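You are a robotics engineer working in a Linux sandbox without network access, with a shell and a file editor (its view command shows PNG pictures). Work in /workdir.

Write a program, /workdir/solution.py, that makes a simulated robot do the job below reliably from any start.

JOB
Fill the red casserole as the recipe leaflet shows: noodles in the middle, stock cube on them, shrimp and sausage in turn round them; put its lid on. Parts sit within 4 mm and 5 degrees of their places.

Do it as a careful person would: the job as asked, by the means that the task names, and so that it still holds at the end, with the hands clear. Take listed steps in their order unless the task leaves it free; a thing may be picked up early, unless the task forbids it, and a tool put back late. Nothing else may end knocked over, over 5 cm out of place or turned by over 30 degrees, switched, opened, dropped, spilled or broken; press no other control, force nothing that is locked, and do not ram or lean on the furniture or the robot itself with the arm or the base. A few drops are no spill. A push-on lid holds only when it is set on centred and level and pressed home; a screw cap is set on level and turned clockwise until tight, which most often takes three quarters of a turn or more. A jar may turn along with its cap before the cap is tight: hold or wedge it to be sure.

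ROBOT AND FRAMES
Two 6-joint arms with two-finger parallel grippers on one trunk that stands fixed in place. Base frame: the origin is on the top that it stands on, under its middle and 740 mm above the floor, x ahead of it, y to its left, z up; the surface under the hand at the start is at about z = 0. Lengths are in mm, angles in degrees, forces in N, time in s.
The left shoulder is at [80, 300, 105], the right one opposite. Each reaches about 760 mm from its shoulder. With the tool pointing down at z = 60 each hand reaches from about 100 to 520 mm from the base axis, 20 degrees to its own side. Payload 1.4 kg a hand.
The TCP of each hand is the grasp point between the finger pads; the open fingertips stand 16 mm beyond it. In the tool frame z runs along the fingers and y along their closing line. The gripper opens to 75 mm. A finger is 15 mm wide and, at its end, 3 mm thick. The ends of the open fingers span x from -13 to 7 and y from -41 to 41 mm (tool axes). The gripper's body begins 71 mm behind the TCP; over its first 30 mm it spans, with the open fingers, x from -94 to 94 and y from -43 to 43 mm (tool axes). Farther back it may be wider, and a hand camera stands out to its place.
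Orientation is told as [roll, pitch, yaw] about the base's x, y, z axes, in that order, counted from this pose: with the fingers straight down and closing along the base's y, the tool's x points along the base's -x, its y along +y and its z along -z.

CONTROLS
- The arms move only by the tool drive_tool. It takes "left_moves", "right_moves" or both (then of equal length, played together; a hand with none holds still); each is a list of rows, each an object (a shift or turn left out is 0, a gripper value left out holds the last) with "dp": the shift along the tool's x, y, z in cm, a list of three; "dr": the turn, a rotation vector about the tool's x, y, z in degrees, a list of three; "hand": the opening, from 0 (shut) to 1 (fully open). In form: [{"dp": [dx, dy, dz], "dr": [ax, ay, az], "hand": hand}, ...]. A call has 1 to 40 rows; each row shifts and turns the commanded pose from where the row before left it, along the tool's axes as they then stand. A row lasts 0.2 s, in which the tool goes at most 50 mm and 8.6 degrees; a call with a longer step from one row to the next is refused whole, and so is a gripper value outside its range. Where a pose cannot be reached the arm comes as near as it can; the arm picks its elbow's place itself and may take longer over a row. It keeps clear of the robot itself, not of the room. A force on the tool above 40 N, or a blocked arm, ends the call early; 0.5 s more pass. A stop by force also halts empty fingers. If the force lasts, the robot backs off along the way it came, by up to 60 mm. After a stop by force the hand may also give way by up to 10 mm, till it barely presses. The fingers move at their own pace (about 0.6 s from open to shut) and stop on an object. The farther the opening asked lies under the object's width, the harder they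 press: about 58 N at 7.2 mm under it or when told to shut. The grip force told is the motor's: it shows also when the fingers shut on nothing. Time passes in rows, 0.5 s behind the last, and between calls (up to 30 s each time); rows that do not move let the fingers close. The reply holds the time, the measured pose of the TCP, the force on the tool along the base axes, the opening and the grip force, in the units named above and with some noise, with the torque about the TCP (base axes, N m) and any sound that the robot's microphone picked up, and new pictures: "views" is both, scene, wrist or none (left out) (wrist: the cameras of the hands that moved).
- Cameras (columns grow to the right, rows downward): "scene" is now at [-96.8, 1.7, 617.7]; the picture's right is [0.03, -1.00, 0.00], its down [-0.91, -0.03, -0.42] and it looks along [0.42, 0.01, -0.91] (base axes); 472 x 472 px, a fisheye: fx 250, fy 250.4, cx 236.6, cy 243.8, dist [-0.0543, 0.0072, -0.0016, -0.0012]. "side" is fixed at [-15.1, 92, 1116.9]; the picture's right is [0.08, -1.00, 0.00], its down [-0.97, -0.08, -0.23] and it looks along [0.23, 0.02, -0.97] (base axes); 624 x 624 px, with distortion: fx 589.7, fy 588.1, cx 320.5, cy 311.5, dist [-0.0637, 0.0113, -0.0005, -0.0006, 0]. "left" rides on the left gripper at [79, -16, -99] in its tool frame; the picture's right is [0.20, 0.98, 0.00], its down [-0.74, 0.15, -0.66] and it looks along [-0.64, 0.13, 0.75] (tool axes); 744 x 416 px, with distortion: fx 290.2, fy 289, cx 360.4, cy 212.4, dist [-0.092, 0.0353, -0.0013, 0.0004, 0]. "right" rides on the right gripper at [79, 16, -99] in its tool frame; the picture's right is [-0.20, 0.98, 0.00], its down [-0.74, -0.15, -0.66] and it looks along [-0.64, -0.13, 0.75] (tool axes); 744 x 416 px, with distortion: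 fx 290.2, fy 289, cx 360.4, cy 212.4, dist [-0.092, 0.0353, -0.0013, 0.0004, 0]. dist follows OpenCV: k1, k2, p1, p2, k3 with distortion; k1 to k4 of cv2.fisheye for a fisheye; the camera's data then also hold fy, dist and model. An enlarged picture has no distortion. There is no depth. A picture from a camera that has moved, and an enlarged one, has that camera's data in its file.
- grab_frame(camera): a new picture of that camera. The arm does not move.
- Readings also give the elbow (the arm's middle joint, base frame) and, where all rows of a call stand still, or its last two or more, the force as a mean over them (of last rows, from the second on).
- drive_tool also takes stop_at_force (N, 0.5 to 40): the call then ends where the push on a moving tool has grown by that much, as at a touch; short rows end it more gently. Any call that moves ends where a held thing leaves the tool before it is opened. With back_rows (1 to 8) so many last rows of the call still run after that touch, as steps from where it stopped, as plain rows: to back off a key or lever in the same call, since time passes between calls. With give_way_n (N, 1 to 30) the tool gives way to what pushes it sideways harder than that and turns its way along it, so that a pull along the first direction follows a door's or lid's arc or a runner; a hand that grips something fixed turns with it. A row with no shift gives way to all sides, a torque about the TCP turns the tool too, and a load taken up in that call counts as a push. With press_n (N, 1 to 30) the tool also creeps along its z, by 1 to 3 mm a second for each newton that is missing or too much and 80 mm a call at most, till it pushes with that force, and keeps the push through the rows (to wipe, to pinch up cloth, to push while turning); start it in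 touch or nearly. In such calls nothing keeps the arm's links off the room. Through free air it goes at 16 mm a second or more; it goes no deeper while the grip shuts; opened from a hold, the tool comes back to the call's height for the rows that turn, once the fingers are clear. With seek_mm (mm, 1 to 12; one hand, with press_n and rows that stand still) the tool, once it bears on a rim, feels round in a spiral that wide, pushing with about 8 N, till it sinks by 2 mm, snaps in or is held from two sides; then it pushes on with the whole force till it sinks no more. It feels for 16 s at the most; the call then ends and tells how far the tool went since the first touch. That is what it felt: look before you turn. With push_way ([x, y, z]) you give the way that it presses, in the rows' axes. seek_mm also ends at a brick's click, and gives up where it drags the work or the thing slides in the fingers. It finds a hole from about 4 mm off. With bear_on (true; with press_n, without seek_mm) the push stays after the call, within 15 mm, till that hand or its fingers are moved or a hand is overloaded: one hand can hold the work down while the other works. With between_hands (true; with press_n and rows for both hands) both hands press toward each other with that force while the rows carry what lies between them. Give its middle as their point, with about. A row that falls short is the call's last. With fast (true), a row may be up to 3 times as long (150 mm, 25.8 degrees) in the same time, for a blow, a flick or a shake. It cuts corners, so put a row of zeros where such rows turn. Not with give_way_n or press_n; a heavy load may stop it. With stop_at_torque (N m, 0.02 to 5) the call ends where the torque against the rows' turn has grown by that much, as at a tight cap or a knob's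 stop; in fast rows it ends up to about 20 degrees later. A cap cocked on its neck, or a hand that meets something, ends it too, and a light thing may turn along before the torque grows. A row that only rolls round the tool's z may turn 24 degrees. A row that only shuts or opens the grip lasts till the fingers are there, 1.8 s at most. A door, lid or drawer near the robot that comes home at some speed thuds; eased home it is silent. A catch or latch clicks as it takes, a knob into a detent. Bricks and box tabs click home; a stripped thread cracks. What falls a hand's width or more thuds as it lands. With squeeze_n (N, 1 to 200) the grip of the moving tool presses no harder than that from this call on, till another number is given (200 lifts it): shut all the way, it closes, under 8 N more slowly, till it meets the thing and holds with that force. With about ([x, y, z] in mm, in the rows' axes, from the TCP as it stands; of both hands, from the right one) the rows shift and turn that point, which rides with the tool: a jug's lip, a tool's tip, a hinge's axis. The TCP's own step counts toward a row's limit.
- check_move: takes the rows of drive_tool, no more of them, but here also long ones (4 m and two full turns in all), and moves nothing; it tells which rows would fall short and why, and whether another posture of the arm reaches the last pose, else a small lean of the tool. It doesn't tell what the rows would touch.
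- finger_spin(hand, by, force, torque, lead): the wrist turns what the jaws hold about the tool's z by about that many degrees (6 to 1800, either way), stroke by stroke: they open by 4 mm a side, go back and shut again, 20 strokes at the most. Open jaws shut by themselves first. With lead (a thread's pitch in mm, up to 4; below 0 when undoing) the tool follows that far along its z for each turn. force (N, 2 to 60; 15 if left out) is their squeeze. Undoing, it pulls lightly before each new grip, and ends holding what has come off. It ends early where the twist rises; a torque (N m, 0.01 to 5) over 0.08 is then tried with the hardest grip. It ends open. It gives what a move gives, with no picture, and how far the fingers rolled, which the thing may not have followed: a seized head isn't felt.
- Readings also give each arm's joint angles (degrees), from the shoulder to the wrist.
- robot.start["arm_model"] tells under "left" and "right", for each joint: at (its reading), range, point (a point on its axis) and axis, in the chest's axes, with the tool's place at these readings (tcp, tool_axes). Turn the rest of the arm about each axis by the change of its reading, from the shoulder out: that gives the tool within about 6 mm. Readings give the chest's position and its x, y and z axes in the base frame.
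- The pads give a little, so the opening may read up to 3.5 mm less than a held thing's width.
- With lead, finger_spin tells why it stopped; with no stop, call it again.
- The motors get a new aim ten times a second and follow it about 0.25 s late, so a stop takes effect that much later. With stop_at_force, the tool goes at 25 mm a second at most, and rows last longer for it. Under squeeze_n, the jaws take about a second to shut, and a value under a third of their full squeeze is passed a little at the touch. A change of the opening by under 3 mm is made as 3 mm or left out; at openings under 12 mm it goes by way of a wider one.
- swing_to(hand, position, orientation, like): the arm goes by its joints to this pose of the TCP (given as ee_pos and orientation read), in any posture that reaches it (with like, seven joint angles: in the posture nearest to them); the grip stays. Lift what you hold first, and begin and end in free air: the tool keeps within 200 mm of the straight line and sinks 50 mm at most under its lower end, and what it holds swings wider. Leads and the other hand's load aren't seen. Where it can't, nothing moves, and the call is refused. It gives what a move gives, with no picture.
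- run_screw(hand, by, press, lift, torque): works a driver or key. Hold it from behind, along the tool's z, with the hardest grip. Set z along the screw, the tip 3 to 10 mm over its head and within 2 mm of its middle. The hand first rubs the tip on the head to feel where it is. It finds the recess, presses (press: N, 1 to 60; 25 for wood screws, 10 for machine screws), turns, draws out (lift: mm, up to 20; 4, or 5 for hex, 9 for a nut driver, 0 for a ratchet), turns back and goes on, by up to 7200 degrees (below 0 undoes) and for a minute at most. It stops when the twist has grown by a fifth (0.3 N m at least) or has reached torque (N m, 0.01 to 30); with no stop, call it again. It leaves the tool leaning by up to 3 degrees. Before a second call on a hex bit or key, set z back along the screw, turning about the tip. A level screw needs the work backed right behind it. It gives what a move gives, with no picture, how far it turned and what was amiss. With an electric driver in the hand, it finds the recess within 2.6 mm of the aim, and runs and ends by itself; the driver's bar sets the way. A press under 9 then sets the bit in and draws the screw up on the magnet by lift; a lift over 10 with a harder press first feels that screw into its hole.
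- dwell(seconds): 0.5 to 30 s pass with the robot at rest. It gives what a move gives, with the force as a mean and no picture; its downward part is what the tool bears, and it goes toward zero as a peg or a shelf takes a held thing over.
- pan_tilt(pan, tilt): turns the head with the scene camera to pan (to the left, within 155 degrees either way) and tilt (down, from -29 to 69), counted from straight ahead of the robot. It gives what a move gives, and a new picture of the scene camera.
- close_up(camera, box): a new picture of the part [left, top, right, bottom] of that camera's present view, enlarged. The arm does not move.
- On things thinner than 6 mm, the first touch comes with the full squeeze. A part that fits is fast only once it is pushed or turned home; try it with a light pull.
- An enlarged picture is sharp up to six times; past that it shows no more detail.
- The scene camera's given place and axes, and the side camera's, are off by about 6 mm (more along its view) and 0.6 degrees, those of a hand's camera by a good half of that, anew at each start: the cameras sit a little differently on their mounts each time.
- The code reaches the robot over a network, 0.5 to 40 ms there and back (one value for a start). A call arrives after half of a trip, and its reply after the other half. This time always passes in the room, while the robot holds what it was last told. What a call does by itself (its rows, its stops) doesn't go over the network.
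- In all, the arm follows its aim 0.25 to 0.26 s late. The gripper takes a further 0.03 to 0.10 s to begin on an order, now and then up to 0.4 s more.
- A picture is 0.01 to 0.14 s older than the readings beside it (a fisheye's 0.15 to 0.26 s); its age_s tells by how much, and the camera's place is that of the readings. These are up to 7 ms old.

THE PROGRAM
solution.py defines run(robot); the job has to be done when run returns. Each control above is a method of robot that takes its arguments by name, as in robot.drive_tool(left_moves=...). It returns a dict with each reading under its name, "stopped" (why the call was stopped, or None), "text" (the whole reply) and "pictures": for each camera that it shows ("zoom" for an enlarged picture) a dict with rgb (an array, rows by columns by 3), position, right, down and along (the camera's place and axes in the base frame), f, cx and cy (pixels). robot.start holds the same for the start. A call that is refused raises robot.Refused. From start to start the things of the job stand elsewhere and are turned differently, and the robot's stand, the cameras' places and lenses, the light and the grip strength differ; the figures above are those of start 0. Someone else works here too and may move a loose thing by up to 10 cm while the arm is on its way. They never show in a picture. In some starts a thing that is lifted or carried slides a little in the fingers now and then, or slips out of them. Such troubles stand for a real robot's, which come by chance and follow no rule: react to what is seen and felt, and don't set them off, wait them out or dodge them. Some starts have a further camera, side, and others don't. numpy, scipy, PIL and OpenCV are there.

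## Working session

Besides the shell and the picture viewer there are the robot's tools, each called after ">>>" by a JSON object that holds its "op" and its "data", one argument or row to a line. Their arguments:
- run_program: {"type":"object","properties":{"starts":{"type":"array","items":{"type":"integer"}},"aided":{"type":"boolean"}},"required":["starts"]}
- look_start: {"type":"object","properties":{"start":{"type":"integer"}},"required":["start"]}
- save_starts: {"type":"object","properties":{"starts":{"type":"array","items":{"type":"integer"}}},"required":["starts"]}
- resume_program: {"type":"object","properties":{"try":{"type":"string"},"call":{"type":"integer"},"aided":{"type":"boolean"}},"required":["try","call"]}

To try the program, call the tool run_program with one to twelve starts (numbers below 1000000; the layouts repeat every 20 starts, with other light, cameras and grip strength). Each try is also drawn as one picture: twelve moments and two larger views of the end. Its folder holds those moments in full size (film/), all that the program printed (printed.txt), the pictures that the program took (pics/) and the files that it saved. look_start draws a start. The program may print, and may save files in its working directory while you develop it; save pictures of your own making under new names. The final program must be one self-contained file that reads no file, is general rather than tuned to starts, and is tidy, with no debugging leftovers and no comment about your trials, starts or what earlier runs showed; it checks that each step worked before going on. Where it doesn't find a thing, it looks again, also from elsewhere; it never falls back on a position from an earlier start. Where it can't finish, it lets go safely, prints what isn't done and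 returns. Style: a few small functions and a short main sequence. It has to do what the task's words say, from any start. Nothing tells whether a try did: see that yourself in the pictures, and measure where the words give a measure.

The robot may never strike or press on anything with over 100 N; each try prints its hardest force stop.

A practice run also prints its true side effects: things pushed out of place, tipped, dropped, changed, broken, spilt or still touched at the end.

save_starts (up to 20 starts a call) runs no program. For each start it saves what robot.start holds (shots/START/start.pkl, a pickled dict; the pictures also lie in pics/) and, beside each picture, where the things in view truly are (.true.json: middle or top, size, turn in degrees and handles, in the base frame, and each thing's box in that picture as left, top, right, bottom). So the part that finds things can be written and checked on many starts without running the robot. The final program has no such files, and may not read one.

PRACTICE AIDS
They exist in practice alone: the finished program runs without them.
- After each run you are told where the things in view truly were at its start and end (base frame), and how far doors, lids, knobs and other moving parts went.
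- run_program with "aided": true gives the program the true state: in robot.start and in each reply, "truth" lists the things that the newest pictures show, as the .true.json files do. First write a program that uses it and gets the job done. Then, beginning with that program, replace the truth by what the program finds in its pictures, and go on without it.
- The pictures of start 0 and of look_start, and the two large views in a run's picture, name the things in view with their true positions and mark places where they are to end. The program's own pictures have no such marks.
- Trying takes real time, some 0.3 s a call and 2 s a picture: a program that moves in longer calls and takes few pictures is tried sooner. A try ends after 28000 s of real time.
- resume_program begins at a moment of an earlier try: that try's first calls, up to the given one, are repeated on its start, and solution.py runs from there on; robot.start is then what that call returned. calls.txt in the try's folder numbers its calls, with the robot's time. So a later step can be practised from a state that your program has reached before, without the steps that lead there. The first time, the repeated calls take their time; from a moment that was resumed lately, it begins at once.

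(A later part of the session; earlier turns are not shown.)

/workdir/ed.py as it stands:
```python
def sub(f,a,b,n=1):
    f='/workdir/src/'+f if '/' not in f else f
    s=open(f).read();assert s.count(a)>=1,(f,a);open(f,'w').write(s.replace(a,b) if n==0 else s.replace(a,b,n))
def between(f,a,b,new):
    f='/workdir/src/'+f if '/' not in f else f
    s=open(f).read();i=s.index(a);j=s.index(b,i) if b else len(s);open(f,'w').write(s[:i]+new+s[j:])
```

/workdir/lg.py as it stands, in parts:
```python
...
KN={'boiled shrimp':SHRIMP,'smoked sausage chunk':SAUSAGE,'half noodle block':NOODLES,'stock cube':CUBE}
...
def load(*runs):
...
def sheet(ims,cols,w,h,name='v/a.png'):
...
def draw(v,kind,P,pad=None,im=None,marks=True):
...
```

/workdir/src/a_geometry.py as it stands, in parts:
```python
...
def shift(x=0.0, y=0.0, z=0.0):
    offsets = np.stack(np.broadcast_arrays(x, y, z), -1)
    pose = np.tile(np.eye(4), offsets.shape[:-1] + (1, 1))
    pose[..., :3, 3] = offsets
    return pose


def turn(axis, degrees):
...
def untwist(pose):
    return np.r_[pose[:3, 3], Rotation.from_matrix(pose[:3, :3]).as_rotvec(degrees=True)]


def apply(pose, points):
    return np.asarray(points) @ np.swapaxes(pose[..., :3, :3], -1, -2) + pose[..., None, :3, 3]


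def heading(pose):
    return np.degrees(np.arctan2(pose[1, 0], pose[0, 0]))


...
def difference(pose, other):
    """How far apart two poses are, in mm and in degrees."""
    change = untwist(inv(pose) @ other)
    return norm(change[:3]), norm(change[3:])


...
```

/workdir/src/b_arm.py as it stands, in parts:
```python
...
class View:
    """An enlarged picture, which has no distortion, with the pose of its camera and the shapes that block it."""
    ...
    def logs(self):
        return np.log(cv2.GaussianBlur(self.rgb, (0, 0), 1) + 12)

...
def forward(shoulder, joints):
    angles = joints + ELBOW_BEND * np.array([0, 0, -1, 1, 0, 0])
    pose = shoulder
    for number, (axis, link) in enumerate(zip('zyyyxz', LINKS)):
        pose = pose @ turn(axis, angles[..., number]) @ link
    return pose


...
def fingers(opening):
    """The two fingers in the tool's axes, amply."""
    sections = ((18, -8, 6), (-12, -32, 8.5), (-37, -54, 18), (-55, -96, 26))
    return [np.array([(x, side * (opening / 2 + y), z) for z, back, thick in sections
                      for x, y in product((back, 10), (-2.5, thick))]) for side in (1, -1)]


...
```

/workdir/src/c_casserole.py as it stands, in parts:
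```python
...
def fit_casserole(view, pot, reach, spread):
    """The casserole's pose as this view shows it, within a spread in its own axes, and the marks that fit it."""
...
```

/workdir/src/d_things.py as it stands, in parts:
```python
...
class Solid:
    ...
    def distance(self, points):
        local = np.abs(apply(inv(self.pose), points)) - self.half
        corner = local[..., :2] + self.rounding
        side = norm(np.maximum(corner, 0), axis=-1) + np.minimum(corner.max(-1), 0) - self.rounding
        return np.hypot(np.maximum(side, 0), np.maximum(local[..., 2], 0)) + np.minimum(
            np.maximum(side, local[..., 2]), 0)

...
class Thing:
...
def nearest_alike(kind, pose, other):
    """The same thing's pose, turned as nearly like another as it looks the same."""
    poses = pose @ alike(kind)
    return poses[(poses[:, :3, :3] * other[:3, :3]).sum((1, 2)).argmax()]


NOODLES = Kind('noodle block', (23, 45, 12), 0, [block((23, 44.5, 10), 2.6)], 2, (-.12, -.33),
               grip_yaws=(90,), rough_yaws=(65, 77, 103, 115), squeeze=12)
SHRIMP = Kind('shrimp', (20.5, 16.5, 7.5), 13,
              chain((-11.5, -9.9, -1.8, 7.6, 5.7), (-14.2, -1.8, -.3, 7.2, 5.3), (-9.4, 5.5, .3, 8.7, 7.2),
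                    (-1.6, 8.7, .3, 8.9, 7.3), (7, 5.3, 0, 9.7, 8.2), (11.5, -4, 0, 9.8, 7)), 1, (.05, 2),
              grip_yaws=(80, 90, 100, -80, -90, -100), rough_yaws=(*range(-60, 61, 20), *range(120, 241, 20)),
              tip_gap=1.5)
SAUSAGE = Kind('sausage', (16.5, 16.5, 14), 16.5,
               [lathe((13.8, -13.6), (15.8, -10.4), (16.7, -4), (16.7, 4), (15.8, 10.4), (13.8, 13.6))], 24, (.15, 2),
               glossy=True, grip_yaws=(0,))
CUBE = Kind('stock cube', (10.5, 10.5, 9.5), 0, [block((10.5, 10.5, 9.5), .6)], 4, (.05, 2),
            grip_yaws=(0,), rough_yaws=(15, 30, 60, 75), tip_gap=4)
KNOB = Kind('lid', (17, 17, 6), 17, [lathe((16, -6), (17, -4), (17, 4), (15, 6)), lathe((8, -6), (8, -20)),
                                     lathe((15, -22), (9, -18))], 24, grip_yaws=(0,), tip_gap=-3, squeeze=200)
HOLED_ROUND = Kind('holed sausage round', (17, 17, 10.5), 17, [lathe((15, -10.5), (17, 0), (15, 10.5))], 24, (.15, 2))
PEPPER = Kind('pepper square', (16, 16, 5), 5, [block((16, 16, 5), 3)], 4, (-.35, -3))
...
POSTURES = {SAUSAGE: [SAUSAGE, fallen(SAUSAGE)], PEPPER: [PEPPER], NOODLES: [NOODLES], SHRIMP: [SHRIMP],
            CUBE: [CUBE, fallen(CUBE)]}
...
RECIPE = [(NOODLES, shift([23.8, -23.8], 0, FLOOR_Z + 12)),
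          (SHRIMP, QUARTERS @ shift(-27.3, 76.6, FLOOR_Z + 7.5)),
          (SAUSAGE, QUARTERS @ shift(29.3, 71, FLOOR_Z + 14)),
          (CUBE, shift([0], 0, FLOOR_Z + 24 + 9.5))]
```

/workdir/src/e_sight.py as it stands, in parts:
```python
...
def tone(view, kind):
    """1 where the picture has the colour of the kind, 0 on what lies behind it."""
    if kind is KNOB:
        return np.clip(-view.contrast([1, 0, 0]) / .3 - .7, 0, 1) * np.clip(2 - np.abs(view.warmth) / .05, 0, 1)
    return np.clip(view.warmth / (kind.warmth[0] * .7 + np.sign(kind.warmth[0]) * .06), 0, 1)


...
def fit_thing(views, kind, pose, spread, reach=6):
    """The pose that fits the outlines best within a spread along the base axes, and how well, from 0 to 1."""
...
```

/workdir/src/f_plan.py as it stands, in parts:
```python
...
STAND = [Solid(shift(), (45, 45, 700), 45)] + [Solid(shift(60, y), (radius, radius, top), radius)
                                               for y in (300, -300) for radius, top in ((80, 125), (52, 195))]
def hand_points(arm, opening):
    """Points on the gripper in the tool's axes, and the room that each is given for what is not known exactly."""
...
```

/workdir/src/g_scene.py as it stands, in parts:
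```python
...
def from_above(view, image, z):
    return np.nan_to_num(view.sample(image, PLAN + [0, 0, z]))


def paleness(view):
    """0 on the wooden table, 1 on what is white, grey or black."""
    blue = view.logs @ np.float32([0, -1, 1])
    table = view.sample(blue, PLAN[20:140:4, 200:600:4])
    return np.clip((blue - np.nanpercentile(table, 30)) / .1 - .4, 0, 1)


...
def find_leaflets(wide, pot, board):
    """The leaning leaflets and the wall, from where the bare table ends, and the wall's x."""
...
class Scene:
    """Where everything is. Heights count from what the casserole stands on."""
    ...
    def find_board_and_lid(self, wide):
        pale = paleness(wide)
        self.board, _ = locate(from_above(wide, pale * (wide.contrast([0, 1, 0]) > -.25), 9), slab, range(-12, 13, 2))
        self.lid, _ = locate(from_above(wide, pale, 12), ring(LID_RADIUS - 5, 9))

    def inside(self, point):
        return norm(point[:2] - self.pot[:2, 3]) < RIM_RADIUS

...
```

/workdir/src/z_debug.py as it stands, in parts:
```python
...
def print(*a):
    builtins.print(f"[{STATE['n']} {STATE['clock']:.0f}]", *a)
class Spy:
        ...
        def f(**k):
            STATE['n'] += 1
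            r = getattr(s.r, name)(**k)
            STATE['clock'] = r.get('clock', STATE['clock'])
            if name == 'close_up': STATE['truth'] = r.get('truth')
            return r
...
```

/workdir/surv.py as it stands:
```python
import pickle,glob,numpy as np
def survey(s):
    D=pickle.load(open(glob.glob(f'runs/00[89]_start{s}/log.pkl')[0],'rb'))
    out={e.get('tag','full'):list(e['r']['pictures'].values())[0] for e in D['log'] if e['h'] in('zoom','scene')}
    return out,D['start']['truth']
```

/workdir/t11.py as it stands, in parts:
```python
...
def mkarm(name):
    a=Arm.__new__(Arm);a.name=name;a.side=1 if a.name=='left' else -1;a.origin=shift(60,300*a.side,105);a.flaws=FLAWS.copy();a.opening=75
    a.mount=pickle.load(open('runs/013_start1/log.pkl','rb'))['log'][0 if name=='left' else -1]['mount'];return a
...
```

View /workdir/runs/017_start1/film.png

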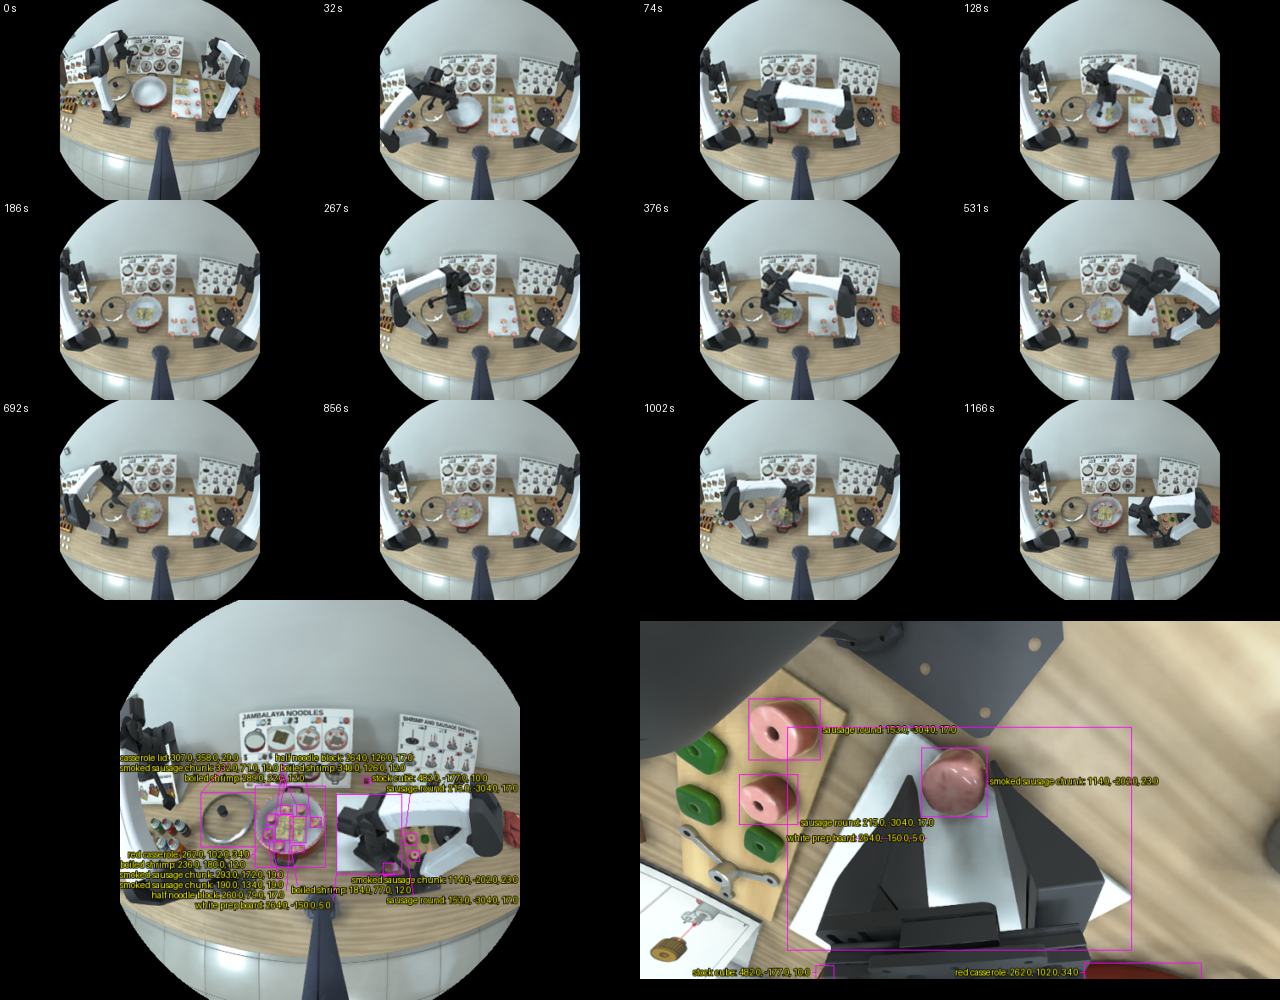

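```bash
cd /workdir && cut -c1-260 runs/017_start1/printed.txt | sed -n '150,185p' | sed 's/np.float64//g' | cut -c1-260; cat > lg2.py <<'EOF'
from lg import *
KN['casserole lid']=KNOB
def kind_of(kd):
    k={k.name:k for k in (NOODLES,SHRIMP,SAUSAGE,CUBE,KNOB,HOLED_ROUND,PEPPER)}[kd[0]]
    return POSTURES[k][1] if kd[1] else k
class Run:
    def __init__(s,name):
        s.dir=f'/workdir/runs/{name}';s.log=pickle.load(open(s.dir+'/log.pkl','rb'));s.by={l['n']:l for l in s.log}
        s.pot0=[l['pot'] for l in s.log if l['pot'] is not None][0]
        T=[t for l in s.log for t in (l['truth'] or []) if t['name']=='red casserole']
        if T: P=shift(*T[0]['centre'][:2])@turn('z',T[0]['yaw']);P=min(P@turn('z',[0,180]),key=lambda p:difference(p,s.pot0)[1]);s.T=shift(*(s.pot0-P)[:3,3])   # truth -> program frame (shift only)
        if T: s.Tr=s.pot0@inv(P)
    def view(s,n):
        l=s.by[n];rgb=cv2.imread(f'{s.dir}/pics/{n:03d}_zoom.png')[...,::-1]
        return View(dict(rgb=rgb,f=l['focal'],cx=l['centre'][0],cy=l['centre'][1]),l['pose'],[apply(l['tool'],f) for f in fingers(l['opening'])] if l.get('arm') else [])
    def truth(s,n,rot=True):
        return [(KN[t['name']],(s.Tr if rot else s.T)@shift(*t['centre'])@turn('z',t['yaw']),t['tilt']) for t in s.by[n]['truth'] if t['name'] in KN]
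    def scene(s,n):
        l=s.by[n];sc=Scene.__new__(Scene);sc.pot,sc.board,sc.lid=l['pot'],l['board'],l['lid'];sc.things=[Thing(kind_of(k),p) for k,p in l['things']];sc.walls=[];return sc
EOF
cat > t17.py <<'EOF'
from lg2 import *
R=Run('017_start1')
print(untwist(R.Tr))
for l in R.log:
    if 'inspect' in l['by']:
        n=l['n'];v=R.view(n);sc=R.scene(n)
        pot,marks=fit_casserole(v,sc.pot,6,[2,2,1,.3,.3,.3]);v.pose=inv(pot@inv(sc.pot))@v.pose
        out=[]
        for k,P,tilt in R.truth(n):
            if sc.inside(P[:3,3]):
                pose,q=fit_thing([v],k,P,[4,4,.4,.3,.3,6],7)
                e=inv(sc.pot)@pose-inv(sc.pot)@P
                out.append(f"{k.name[:2]}{e[0,3]:.1f},{e[1,3]:.1f},{(heading(pose)-heading(P)+180)%360-180:.0f}")
        print(n,l['arm'][0],(inv(sc.pot)@v.pose)[:3,3].round(),' '.join(out))
print('final truth vs recipe')
for k,P,tilt in R.truth(n):
    if sc.inside(P[:3,3]):
        pl=min(sc.pot@dict(RECIPE)[k],key=lambda p:norm((p-P)[:3,3]));print(k.name,(inv(sc.pot)@P-inv(sc.pot)@pl)[:3,3],heading(inv(pl)@nearest_alike(k,P,pl)).round(1))
EOF
python3 t17.py
```

```text
[541 944]   hover sausage False [  0.3   0.    4.3  -0.5 -10.2   3. ] tilt 10.0 q 0.65 cost 17 tool 14.0
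[541 944] Looking again: the fingers have no room beside the sausage
[550 957]   ring [-0.4 -1.  -0.  -0.  -0.1 -0.3] 92 [-0.4 -1.1  0.1 -0.2 -0.1  0.6] 91
[550 957] [('noo', (0.8), (0.75)), ('noo', (0.42), (0.76)), ('shr', (0.95), (0.93)), ('shr', (0.63), (0.91)), ('shr', (0.49), (0.9)), ('shr', (0.8), n
[550 957]  move shrimp [229. 175.  13.] left 93 -> [231. 176.  12.] 0.0
[552 963]   size shrimp [-0.1 -0.4 -0.1] 0.88
[557 976]   hover shrimp False [-0.   0.2 -2.4 -0.  -0.  -0.2] tilt 0.0 q 0.18 cost 97 tool 0.0
[557 976] Looking again: the shrimp is not where it was
[566 990]   ring [-0.5 -0.5  0.3 -0.  -0.   0.1] 87 [-0.5 -0.5  0.3 -0.1 -0.1  0.5] 91
[566 990] [('noo', (0.81), (0.74)), ('noo', (0.48), (0.74)), ('shr', (0.83), (0.92)), ('shr', (0.67), (0.9)), ('shr', (0.44), (0.9)), ('shr', (0.69), 
[566 990]  push left [23.  0.] 2.8 7.0
[582 1020]   ring [-0.3 -1.   0.2 -0.1  0.   0.3] 91 [-0.3 -1.   0.2 -0.1 -0.   0.4] 91
[582 1020] [('noo', (0.25), (0.62)), ('noo', (0.52), (0.62)), ('shr', (0.78), (0.92)), ('shr', (0.57), (0.9)), ('shr', (0.33), (0.9)), ('shr', (0.71),
[582 1020]  move sausage [187. 131.  22.] right 26 -> [186. 130.  19.] 0.0
[585 1030]   size sausage [-0.4 -0.5 -3.1] 0.98
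[595 1047]   hover sausage False [ 0.  -0.2 -1.3 -0.   0.   3.7] tilt 0.0 q 0.71 cost 22 tool 34.0
[603 1055]   grip 32.8 of 33.4 left 2.0
[606 1061]   held [ 0.  -0.9  0.6 -2.1 -0.5 -0. ] 0.58 32.8
[607 1061]   ring [ 1.6 -1.5 -0.1 -0.  -0.1  0. ] 46 [ 1.7 -1.5 -0.1 -0.   0.  -0.9] 48
[610 1066]   down, left 0.6
[616 1079]   ring [ 0.5 -0.4  0.2 -0.1 -0.2 -0. ] 93 [ 0.6 -0.5  0.4 -0.1 -0.4 -0.1] 93
[621 1084] [('noo', (0.5), (0.64)), ('noo', (0.4), (0.6)), ('shr', (0.71), (0.92)), ('shr', (0.57), (0.93)), ('shr', (0.32), (0.86)), ('shr', (0.67), 
[621 1084]  move sausage [ 108. -209.   23.] left 19 -> [225.  28.  19.] 0.0
[623 1092]   size sausage [ 5.   1.7 -0.1] 0.97
[626 1102] STOP None ["left hand out of reach, approached as far as the arm can: row 9 (row 9: the arm would meet the robot's body; short by 4.0 mm and 0.0 degrees)"] [-77.9  33.5  84.1  32.2  27.1  32.9] [-77.6  30.5  80.1  37.7  28.8  33.6]
[626 1102] Looking again: the left arm was stopped: it fell short
[635 1117]   ring [-0.7 -0.7  0.2 -0.1  0.   0.4] 90 [-0.7 -0.7  0.2 -0.1 -0.1  0.5] 90
[635 1117] [('noo', (0.28), (0.62)), ('noo', (0.51), (0.63)), ('shr', (0.81), (0.9)), ('shr', (0.59), (0.91)), ('shr', (0.3), (0.89)), ('shr', (0.63),
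[635 1117]  move sausage [ 113. -207.   23.] right 23 -> [225.  28.  19.] 0.0
[638 1126]   size sausage [-2.8  0.2 -0. ] 0.99
[643 1135]   hover sausage False [-0.  -0.  -0.2  0.  -0.  -0. ] tilt 0.0 q 0.92 cost 23 tool 14.0
[648 1140] STOP None ["right hand out of reach, approached as far as the arm can: row 1 (row 1: the arm would meet the robot's body; short by 7.0 mm and 2.0 degrees)"] [ 57.1  -3.7 136.1  68.2   3.7   9.7] [ 57.5  -4.2 134.7  67.1   5.3  11.3]
[648 1140] Looking again: the right arm was stopped: it fell short
[649 1140] STOP None ["right hand out of reach, approached as far as the arm can: row 1 (row 1: the arm would meet the robot's body; short by 8.0 mm and 1.0 degrees)"] [ 59.4 -17.2 119.3  87.5   2.1  12.7] [ 57.5  -4.2 134.7  67.1   5.3  11.3]
[649 1140] While clearing away: the right arm was stopped: it fell short
[650 1141] STOP None ["right hand out of reach, approached as far as the arm can: row 1 (row 1: the arm would meet the robot's body; short by 7.0 mm and 1.0 degrees)"] [ 59.4 -17.2 119.3  87.5   2.1  12.7] [ 57.4  -4.2 134.8  67.1   5.3  11.3]
[-5.5 -4.9  0.   0.   0.   0.3][ WARN:0@0.751] global loadsave.cpp:275 findDecoder imread_('/workdir/runs/017_start1/pics/081_zoom.png'): can't open/read file: check file path/integrity
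Traceback (most recent call last):
  File "/workdir/t17.py", line 6, in <module>
    n=l['n'];v=R.view(n);sc=R.scene(n)
               ~~~~~~^^^
  File "/workdir/lg2.py", line 14, in view
    l=s.by[n];rgb=cv2.imread(f'{s.dir}/pics/{n:03d}_zoom.png')[...,::-1]
                  ~~~~~~~~~~~~~~~~~~~~~~~~~~~~~~~~~~~~~~~~~~~~^^^^^^^^^^
TypeError: 'NoneType' object is not subscriptable
```

```bash
cd /workdir && ls runs/017_start1/pics | grep png | head -40 | tr '\n' ' '; ls runs/017_start1/pics | grep -c png; python3 -c "
import pickle
L=pickle.load(open('runs/017_start1/log.pkl','rb'));print(len(L),[l['n'] for l in L][:40])"; tail -3 runs/017_start1/calls.txt
```

```text
000_left.png 000_right.png 000_scene.png 000_side.png 004_scene.png 005_zoom.png 006_zoom.png 007_zoom.png 009_zoom.png 012_zoom.png 014_zoom.png 017_zoom.png 019_zoom.png 022_zoom.png 024_zoom.png 027_zoom.png 029_zoom.png 032_zoom.png 035_zoom.png 036_zoom.png 039_zoom.png 041_zoom.png 044_zoom.png 046_zoom.png 049_zoom.png 051_zoom.png 054_zoom.png 056_zoom.png 059_zoom.png 061_zoom.png 064_zoom.png 065_zoom.png 066_zoom.png 067_zoom.png 068_zoom.png 069_zoom.png 072_zoom.png 078_zoom.png 087_zoom.png 088_zoom.png 233
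228 [4, 5, 6, 8, 10, 12, 14, 16, 18, 20, 22, 24, 26, 28, 29, 31, 33, 35, 37, 39, 41, 43, 45, 47, 49, 51, 52, 53, 54, 55, 56, 58, 63, 70, 71, 81, 83, 84, 85, 86]
697 1164.4 s drive_tool
698 1165.1 s drive_tool
699 1165.8 s drive_tool
```

```bash
cd /workdir && python3 - <<'EOF'
from ed import *
sub('/workdir/lg2.py',"        s.pot0=","        for l,f in zip(s.log,sorted(glob.glob(s.dir+'/pics/*_zoom.png'),key=lambda f:int(f.split('/')[-1].split('_')[0]))): l['file']=f\n        s.pot0=")
sub('/workdir/lg2.py',"cv2.imread(f'{s.dir}/pics/{n:03d}_zoom.png')","cv2.imread(l['file'])")
EOF
python3 t17.py
```

```text
[-5.5 -4.9  0.   0.   0.   0.3]
81 r [ 78. -35. 319.] no0.4,0.1,-0
114 r [ 79. -35. 318.] no0.4,0.1,-0 no-0.2,-0.2,-0
133 l [-60. -62. 319.] no-0.4,0.1,-0 no0.6,0.6,-0
163 l [-61. -60. 320.] sh0.8,0.8,1 no-0.3,0.1,-0 no0.6,0.6,-0
179 l [-59. -61. 321.] sh1.0,-0.1,2 no-0.3,0.3,0 no0.6,0.4,0
196 l [-57. -62. 320.] sh1.0,0.0,1 no-0.4,0.3,0 no0.6,0.4,0
211 l [-60. -60. 321.] sh1.0,-0.1,2 no-0.4,0.3,0 no0.6,0.3,0
229 l [-60. -62. 319.] sh0.8,0.6,1 no-0.4,0.2,-0 no0.6,0.6,-0
256 l [-62. -60. 319.] sh0.6,0.8,1 sh-0.4,0.3,-0 no-0.5,0.2,0 no0.7,0.6,-0
286 r [ 78. -39. 318.] sh-0.1,-0.3,1 sh0.6,0.7,1 sh0.1,0.7,-0 no-1.2,0.1,-0 no1.5,0.3,-0
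349 r [ 77. -38. 319.] sh-0.5,-0.6,1 sh-0.3,-0.2,1 sh0.6,0.7,0 sh0.1,0.6,-0 no-1.4,0.1,-0 no1.5,0.2,-0
363 l [-58. -59. 316.] sh-0.7,0.5,1 sh-0.7,-0.5,1 sh1.0,0.1,1 sh0.1,0.6,0 no-0.4,0.4,0 no0.6,0.5,0
379 l [-58. -61. 318.] sh-0.8,0.8,0 sh-1.1,-0.6,1 sh1.0,-0.1,2 sh0.4,0.6,0 no-0.4,0.5,1 no0.6,0.4,0
395 l [-62. -60. 318.] sh-0.6,0.0,0 sh-0.3,-0.3,1 sh0.8,0.7,1 sh-0.5,0.4,-0 no-0.4,0.2,0 no0.6,0.6,-0
429 r [ 79. -37. 320.] sh-0.5,-0.6,1 sh-0.5,-0.1,-0 sa-1.1,1.4,-0 sh0.7,0.7,0 sh0.1,0.7,-0 no-1.4,0.2,0 no1.4,0.3,-0
454 l [-61. -60. 319.] sh-0.6,-0.0,0 sh-0.3,-0.3,1 sa0.0,1.5,-0 sh0.7,0.7,1 sh-0.3,0.3,-0 no-0.4,0.3,-0 no0.5,0.6,0
491 r [ 78. -38. 320.] sh-0.5,-0.6,1 sh-0.2,-0.2,0 sa-0.9,1.3,-0 sh0.6,0.9,0 sh-0.1,0.5,-0 sa-0.6,0.9,-0 no-1.3,0.0,-0 no1.4,0.3,-0
523 r [ 77. -37. 317.] sh-0.4,-0.7,1 sh-0.2,-0.3,1 sa-0.9,1.2,0 sh0.6,0.8,0 sa-1.4,0.8,-0 sh-0.1,0.5,-0 sa-0.6,0.8,-0 no-1.2,0.0,0 no0.3,0.3,-1
550 l [-58. -59. 318.] sh-1.0,0.8,1 sh-1.1,-0.7,1 sa-0.3,0.8,0 sh1.1,-0.3,2 sa1.1,0.5,0 sh0.6,0.6,0 sa-0.7,0.9,-0 no0.1,0.5,1 no-0.1,0.3,1
566 l [-61. -58. 319.] sh-0.8,0.2,1 sh-0.6,-0.4,1 sa-0.1,1.3,-0 sh0.8,0.3,1 sa0.5,0.7,-0 sh-0.1,0.5,0 sa-0.2,0.9,0 no-0.1,0.3,1 no-0.1,0.5,0
582 l [-62. -60. 320.] sh-0.6,-0.1,1 sh-0.2,-0.2,0 sa0.1,1.6,-0 sh0.7,0.8,1 sa0.1,1.0,0 sh-0.5,0.3,-0 sa0.3,0.9,0 no0.3,0.0,-0 no-0.0,0.6,-0
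616 r [ 77. -38. 318.] sh-0.5,-0.6,1 sh-0.3,-0.3,0 sa-1.0,1.1,1 sh0.6,0.7,0 sa-1.4,0.0,0 sh0.1,0.7,-0 sa-0.7,0.9,-0 no-0.7,-0.2,-0 no0.8,0.3,-0
635 l [-61. -56. 314.] sh-0.6,0.0,1 sh-0.2,-0.3,0 sa-0.0,1.6,0 sh0.7,0.8,1 sa-0.1,0.0,0 sh-0.4,0.4,-0 sa0.2,0.8,0 no0.3,-0.1,-0 no-0.0,0.6,-0
final truth vs recipe
shrimp [ 2.4  2.5 -0.5] 2.0
shrimp [ 0.6  0.5 -0.5] 1.0
sausage [-0.  -0.8  0. ] 7.0
shrimp [-0.4 -1.4 -0.5] 3.0
sausage [-0.2 -2.1  0. ] 3.0
shrimp [ 0.4 -0.5 -0.5] 3.0
sausage [-0.8  0.   0. ] -0.0
noodle block [-0.7 -1.2  0. ] -0.0
noodle block [-0.3  1.2  0. ] -1.0
```

```bash
cd /workdir && cat > t18.py <<'EOF'
from lg2 import *
R=Run(sys.argv[1]);ims=[]
for n in map(int,sys.argv[2:]):
    l=R.by[n];v=R.view(n)
    T=R.truth(n);at=l['at'] if l.get('at') is not None else l['pot'][:3,3]
    k,P,tilt=min(T,key=lambda t:norm(t[1][:3,3]-at))
    if tilt>50: k=POSTURES[k][1]
    ims.append((f'{n} {k.name} tilt {tilt}',draw(v,k,P)));ims.append(('tone',tone(v,k)*255*np.where(v.clear,1,.5)))
sheet(ims,4,400,300)
EOF
python3 t18.py 017_start1 170 188 355 531 437 63 93 70
```

```text
(no output)
```

View /workdir/v/a.png

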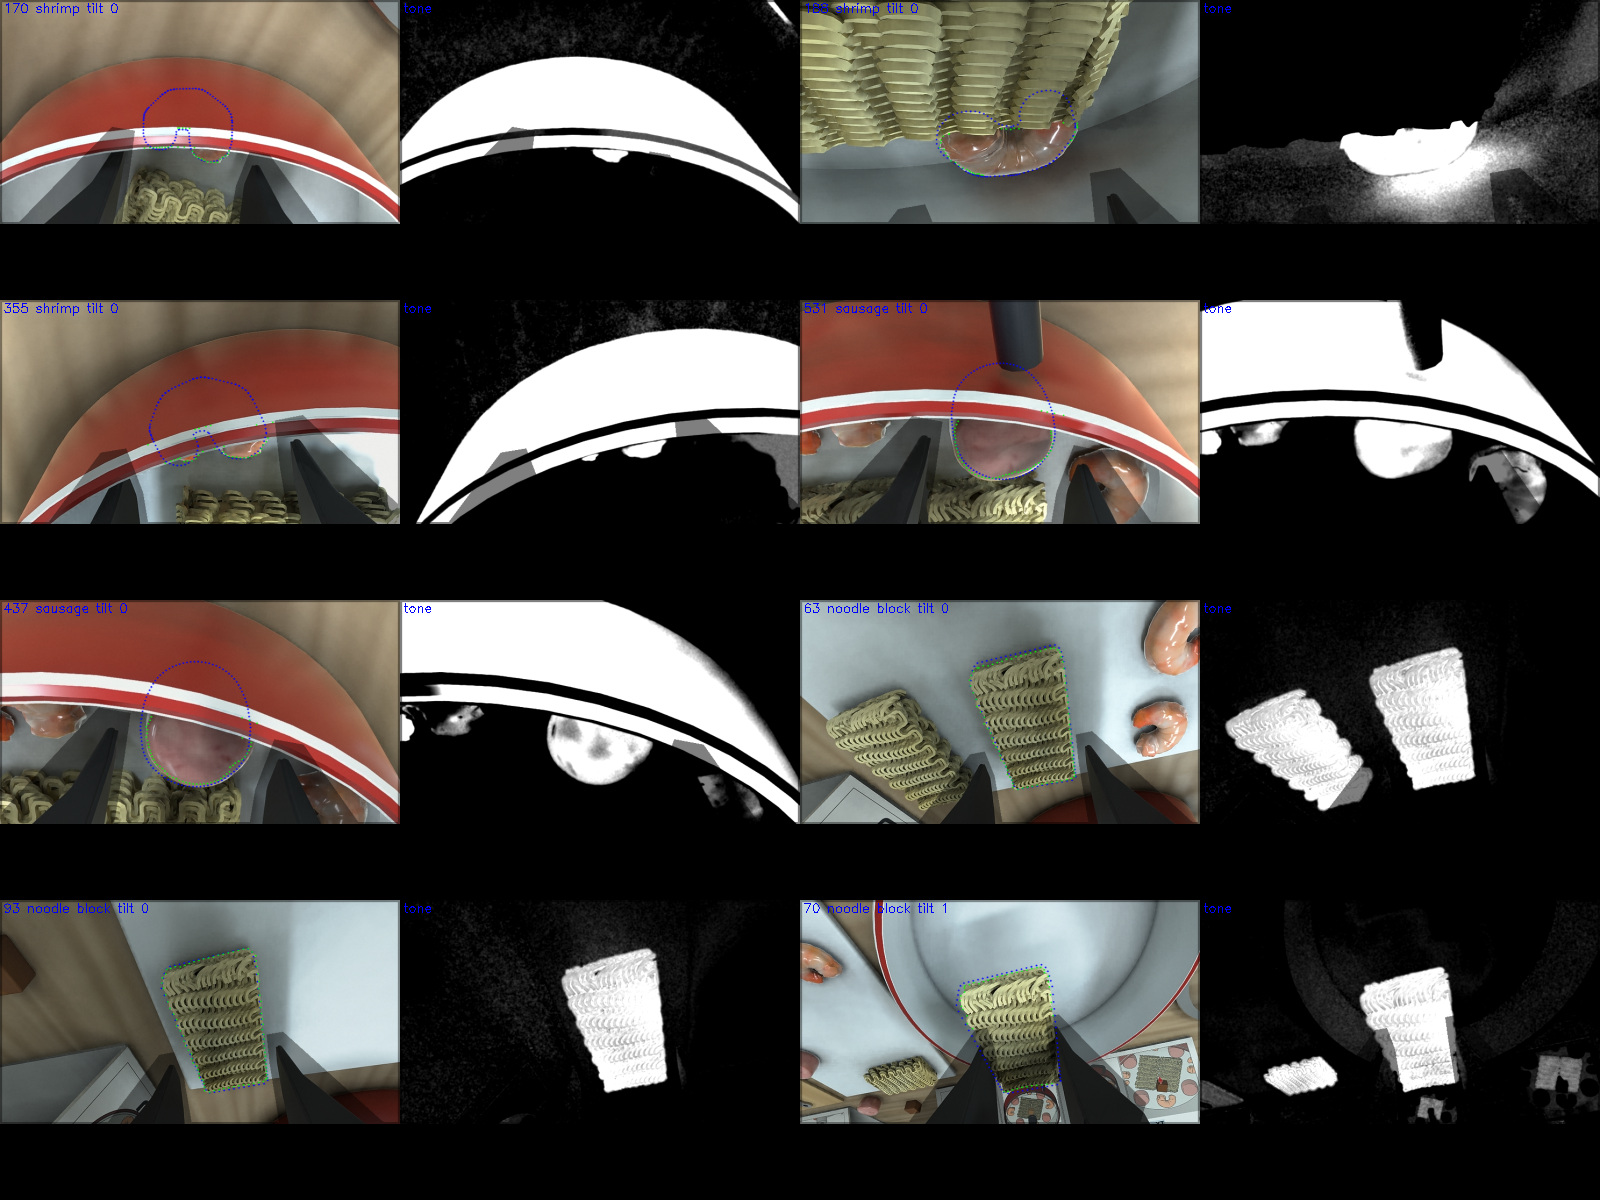

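```bash
cd /workdir && cat > t19.py <<'EOF'
from lg2 import *
for name in ('017_start1','017_start2'):
    R=Run(name)
    for cam in (None,'left','right'):
        m=[]
        for l in R.log:
            if l['arm']==cam:
                v=R.view(l['n']);m.append(np.median((v.logs@np.float32([1,-1.75,.75]))[::4,::4]))
        s=cv2.imread(f"{R.dir}/pics/000_{cam or 'scene'}.png")[...,::-1].astype(np.float32)
        print(name,cam,np.round(np.percentile(m,[0,5,25,50,75,95,100])*100,1),'start',round(100*np.median(np.log(s+12)@[1,-1.75,.75]),1))
ns=[l['n'] for l in R.log if 'scan' in l['by']][:4];ims=[]
for n in ns:
    v=R.view(n);ims+=[(str(n),v.rgb),('w',128+v.warmth*500)]
sheet(ims,4,400,400)
sc=R.scene(ns[0]);print([(k,p[:3,3]) for k,p in R.log[-1]['things']])
EOF
python3 t19.py
```

```text
017_start1 None [-6.9 -6.8 -6.8 -6.2 -5.8 -5.3 -5.3] start -6.3
017_start1 left [-19.9  -5.8  -5.4  -5.2  -4.8  -2.9   7.7] start -5.8
017_start1 right [-9.9 -8.  -7.2 -6.8 -6.5 -6.  -4.5] start -6.8
017_start2 None [-3.7 -3.7 -3.5 -3.4 -3.3 -3.1 -3.1] start -3.0
017_start2 left [-3.5 -3.5 -3.5 -3.5 -2.9 -2.7 -2.7] start -3.4
017_start2 right [-6.7 -6.6 -6.3 -6.1 -5.9 -5.9 -5.8] start -6.2
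[(('sausage', False), array([252.2, -55.4,  23. ])), (('shrimp', False), array([271.7,  -0.7,  16.6])), (('shrimp', False), array([333.8, -27.9,  16.5])), (('sausage', False), array([349.8, 654.1,  14.1])), (('sausage', True), array([254.3, 578. ,  16.5])), (('shrimp', False), array([312.7, 656.5,   7.5]))]
```

View /workdir/v/a.png

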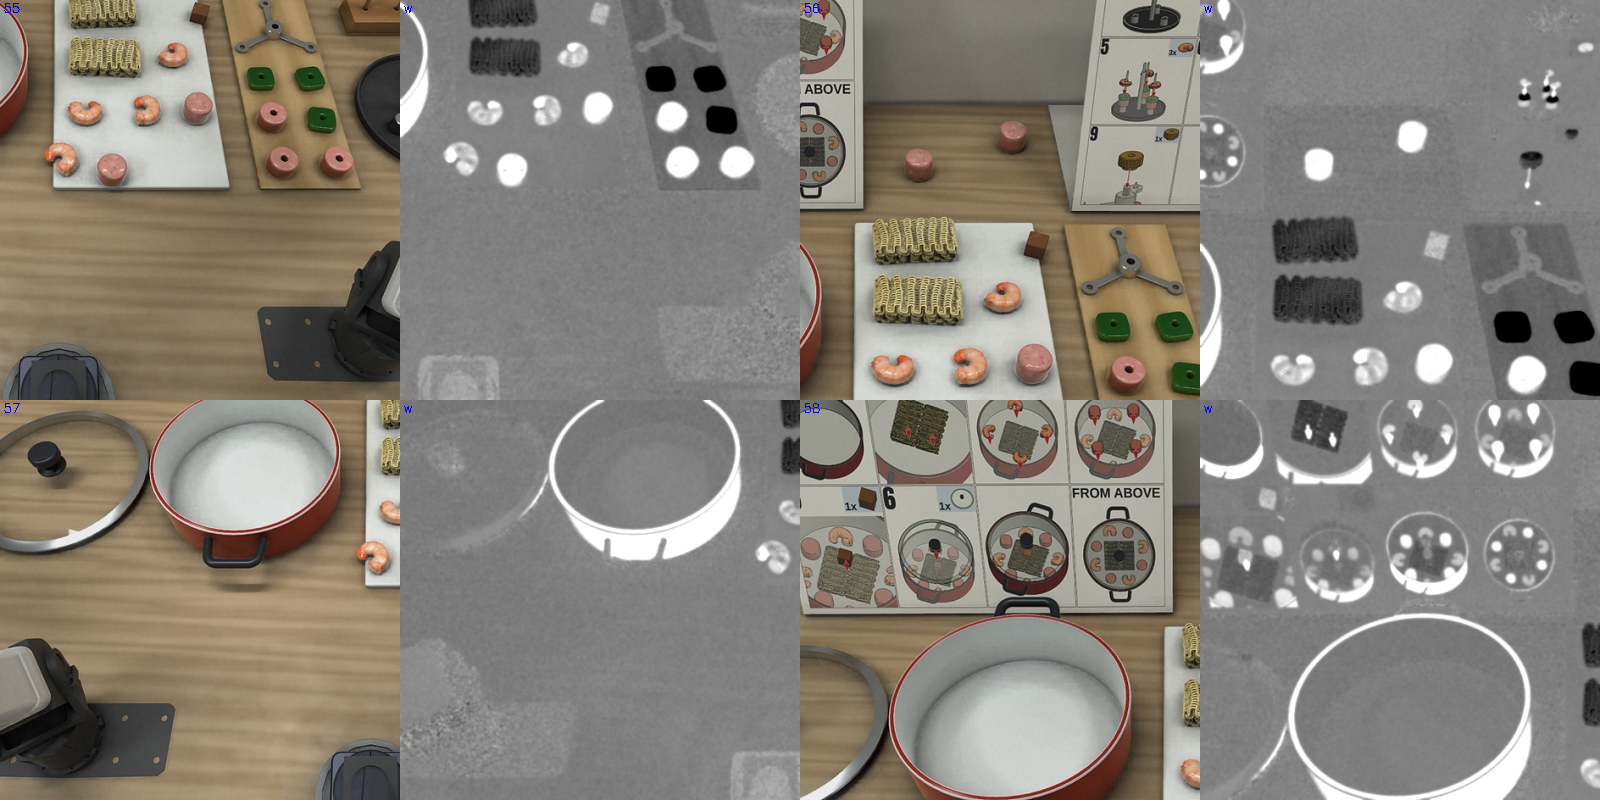

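```bash
cd /workdir && cat >> lg2.py <<'EOF'
def rebuild(R):
    sc=Scene.__new__(Scene);l=R.log[3];sc.pot=R.pot0;wide=R.view(R.log[2]['n']);sc.things=[]
    sc.find_board_and_lid(wide);sc.walls,sc.depth=find_leaflets(wide,sc.pot,sc.board);return sc,wide
EOF
cat > t20.py <<'EOF'
from lg2 import *
R=Run('017_start2');sc,wide=rebuild(R)
print(sc.pot[:3,3],sc.board[:3,3],heading(sc.board),sc.lid[:3,3],sc.depth,[(w.pose[:3,3],w.half) for w in sc.walls])
pl=lambda im:from_above(wide,im,0)[::-1,::-1]
sheet([('rgb',pl(wide.rgb)),('pale',255*pl(paleness(wide))),('warm',128+500*pl(wide.warmth))],3,530,340)
EOF
python3 t20.py
```

```text
[383.7 154.3   0. ] [386. -86.   0.] 0.0 [ 290. -614.    0.] 778.0 [(array([695.9, 452. , 108. ]), (60, np.float64(448.0), 153)), (array([ 695.9, -569. ,  108. ]), (60, np.float64(331.0), 153)), (array([828.,   0.,   0.]), (50, 900, 400))]
```

View /workdir/v/a.png

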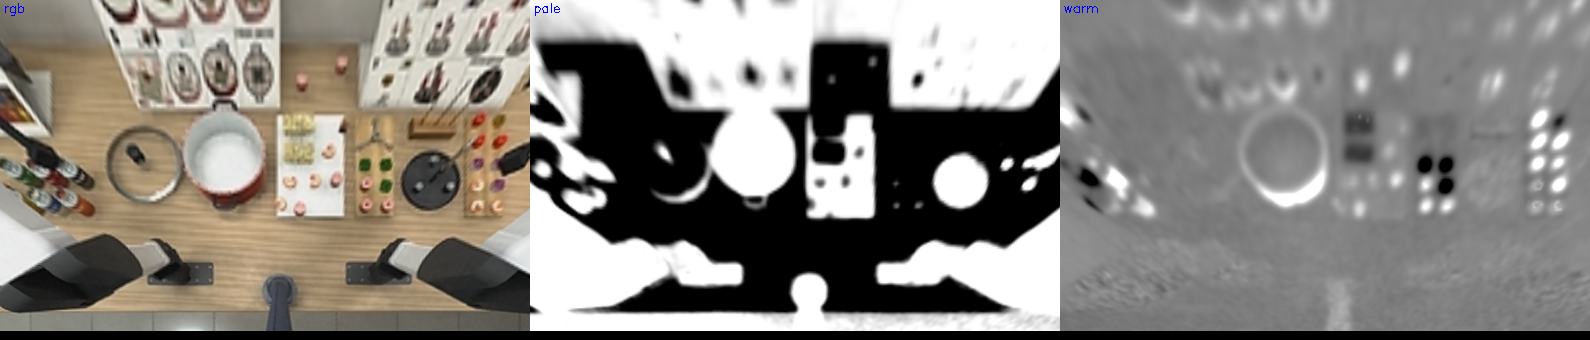

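```bash
cd /workdir && cat > t21.py <<'EOF'
from t11 import *
for name,q in (('left',[-77.6,30.5,80.1,37.7,28.8,33.6]),('left',[-77.9,33.5,84.1,32.2,27.1,32.9]),('right',[57.5,-4.2,134.7,67.1,5.3,11.3]),('right',[57.1,-3.7,136.1,68.2,3.7,9.7])):
    a=mkarm(name);q=np.array(q);P=forward(a.origin,q);pts,m=hand_points(a,44);W=apply(P,pts)
    print(name,P[:3,3],'z',P[:3,2],'x',P[:3,0].round(2))
    for s in STAND:
        d=s.distance(W);i=d.argmin();print('  ',s.pose[:2,3],s.half,d[i].round(1),pts[i],W[i])
EOF
python3 t21.py; grep -h "meet\|short" runs/01[0-6]*/printed.txt | cut -c1-250 | head
```

```text
left [ 108.9 -195.9   86.2] z [-0.4 -0.6 -0.7] x [ 0.3  0.7 -0.7]
   [0. 0.] (45, 45, 700) 114.6 [   7.  -43. -100.] [ 111.5 -114.1  158.3]
   [ 60. 300.] (80, 80, 125) 287.7 [  98.7  -31.9 -107.9] [156.2 -54.9 102.8]
   [ 60. 300.] (52, 52, 195) 315.7 [  98.7  -31.9 -107.9] [156.2 -54.9 102.8]
   [  60. -300.] (80, 80, 125) 20.2 [-6. 25. 16.] [ 122.3 -221.5   77. ]
   [  60. -300.] (52, 52, 195) 36.5 [-94.   0. -66.] [ 100.3 -221.4  197.9]
left [ 110.7 -196.2   44.9] z [-0.4 -0.5 -0.8] x [ 0.3  0.7 -0.6]
   [0. 0.] (45, 45, 700) 116.2 [   7.  -43. -100.] [ 110.9 -117.   119.9]
   [ 60. 300.] (80, 80, 125) 287.5 [  98.7  -31.9 -107.9] [155.1 -55.   67. ]
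   [ 60. 300.] (52, 52, 195) 315.5 [  98.7  -31.9 -107.9] [155.1 -55.   67. ]
   [  60. -300.] (80, 80, 125) 17.0 [-87.   42.4 -52. ] [ 135.6 -249.3  137.8]
   [  60. -300.] (52, 52, 195) 32.9 [-94.   0. -66.] [ 101.3 -225.8  155.5]
right [ 125.9 -209.1   38.7] z [-0.1 -0.3 -0.9] x [-0.7 -0.7  0.3]
   [0. 0.] (45, 45, 700) 133.8 [ -26.   43. -100.] [ 120.  -132.5  120.1]
   [ 60. 300.] (80, 80, 125) 319.9 [ -94.   43. -100.] [165.5 -85.7 101.1]
   [ 60. 300.] (52, 52, 195) 347.9 [ -94.   43. -100.] [165.5 -85.7 101.1]
   [  60. -300.] (80, 80, 125) 21.6 [  7. -25.  16.] [ 138.4 -235.3   29.1]
   [  60. -300.] (52, 52, 195) 9.2 [ 102.2   10.9 -110.2] [  58.7 -238.8  170.3]
right [ 116.6 -218.6   37.8] z [-0.1 -0.3 -0.9] x [-0.6 -0.7  0.3]
   [0. 0.] (45, 45, 700) 134.6 [ -60.   43. -100.] [ 136.6 -116.6  105.9]
   [ 60. 300.] (80, 80, 125) 325.4 [ -94.   43. -100.] [158.5 -93.2  94.4]
   [ 60. 300.] (52, 52, 195) 353.4 [ -94.   43. -100.] [158.5 -93.2  94.4]
   [  60. -300.] (80, 80, 125) 8.1 [  7. -25.  16.] [ 128.7 -244.9   28.2]
   [  60. -300.] (52, 52, 195) 2.7 [ 102.2   10.9 -110.2] [  57.6 -245.4  173.8]
    raise Trouble(f"the {self.name} arm was stopped: {reply['stopped'] or 'it fell short'}")
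<run_path>.Trouble: the right arm was stopped: it fell short
    raise Trouble(f"the {self.name} arm was stopped: {reply['stopped'] or 'it fell short'}")
<run_path>.Trouble: the left arm was stopped: it fell short
    raise Trouble(f"the {self.name} arm was stopped: {reply['stopped'] or 'it fell short'}")
<run_path>.Trouble: the left arm was stopped: it fell short
right hand out of reach, approached as far as the arm can: row 11 (row 11: the arm would meet the robot's body; short by 4.0 mm and 1.0 degrees)
right hand out of reach, approached as far as the arm can: row 6 (row 6: the arm would meet the robot's body; short by 7.0 mm and 7.0 degrees)
right hand out of reach, approached as far as the arm can: row 1 (row 1: the arm would meet the robot's body; short by 10.0 mm and 2.0 degrees)
    raise Trouble(f"the {self.name} arm was stopped: {reply['stopped'] or 'it fell short'}")
```

```bash
cd /workdir && python3 -c "
import cv2,numpy as np
a=cv2.imread('runs/017_start1/film/'+sorted(__import__('os').listdir('runs/017_start1/film'))[0])
print(sorted(__import__('os').listdir('runs/017_start1/film')),a.shape)
b=cv2.imread('start0/pics/000_scene.png');c=cv2.imread('shots/3/pics/000_scene.png')
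cv2.imwrite('v/a.png',np.hstack([cv2.resize(c[150:360,20:230],(630,630),interpolation=cv2.INTER_CUBIC),cv2.resize(c[150:360,250:460],(630,630),interpolation=cv2.INTER_CUBIC)]))
"; python3 -c "
import pickle;s=pickle.load(open('/workdir/shots/3/start.pkl','rb'));print(s['arm_model']['right'])"
```

```text
['00_0s.png', '01_32s.png', '02_74s.png', '03_128s.png', '04_186s.png', '05_267s.png', '06_376s.png', '07_531s.png', '08_692s.png', '09_856s.png', '10_1002s.png', '11_1166s.png'] (400, 640, 3)
{'at': [0.52, 25.58, 0.0, 73.77, 81.06, 88.75, 1.13], 'range': [[-148.0, 173.0], [-88.0, 118.0], [0.0, 0.0], [2.0, 175.0], [-88.0, 88.0], [2.0, 178.0], [-118.0, 118.0]], 'point': [[60.0, -300.0, -40.9], [80.0, -299.8, 0.0], [80.0, -299.8, 0.0], [194.0, -298.7, 238.2], [445.5, -296.4, 257.6], [484.4, -296.1, 183.3], [444.7, -295.7, 148.3]], 'axis': [[0.0, 0.0, 1.0], [-0.0092, 1.0, 0.0], [0.0, 0.0, 0.0], [-0.0092, 1.0, 0.0], [-0.0092, 1.0, 0.0], [-0.9999, -0.0092, 0.0073], [-0.0074, 0.0217, -0.9997]], 'slides': [False, False, False, False, False, False, False], 'tcp': [399.7, -292.4, 17.6], 'tool_axes': [[-0.9999, 0.0105, 0.0077], [0.0107, 0.9997, 0.0217], [-0.0074, 0.0217, -0.9997]]}
```

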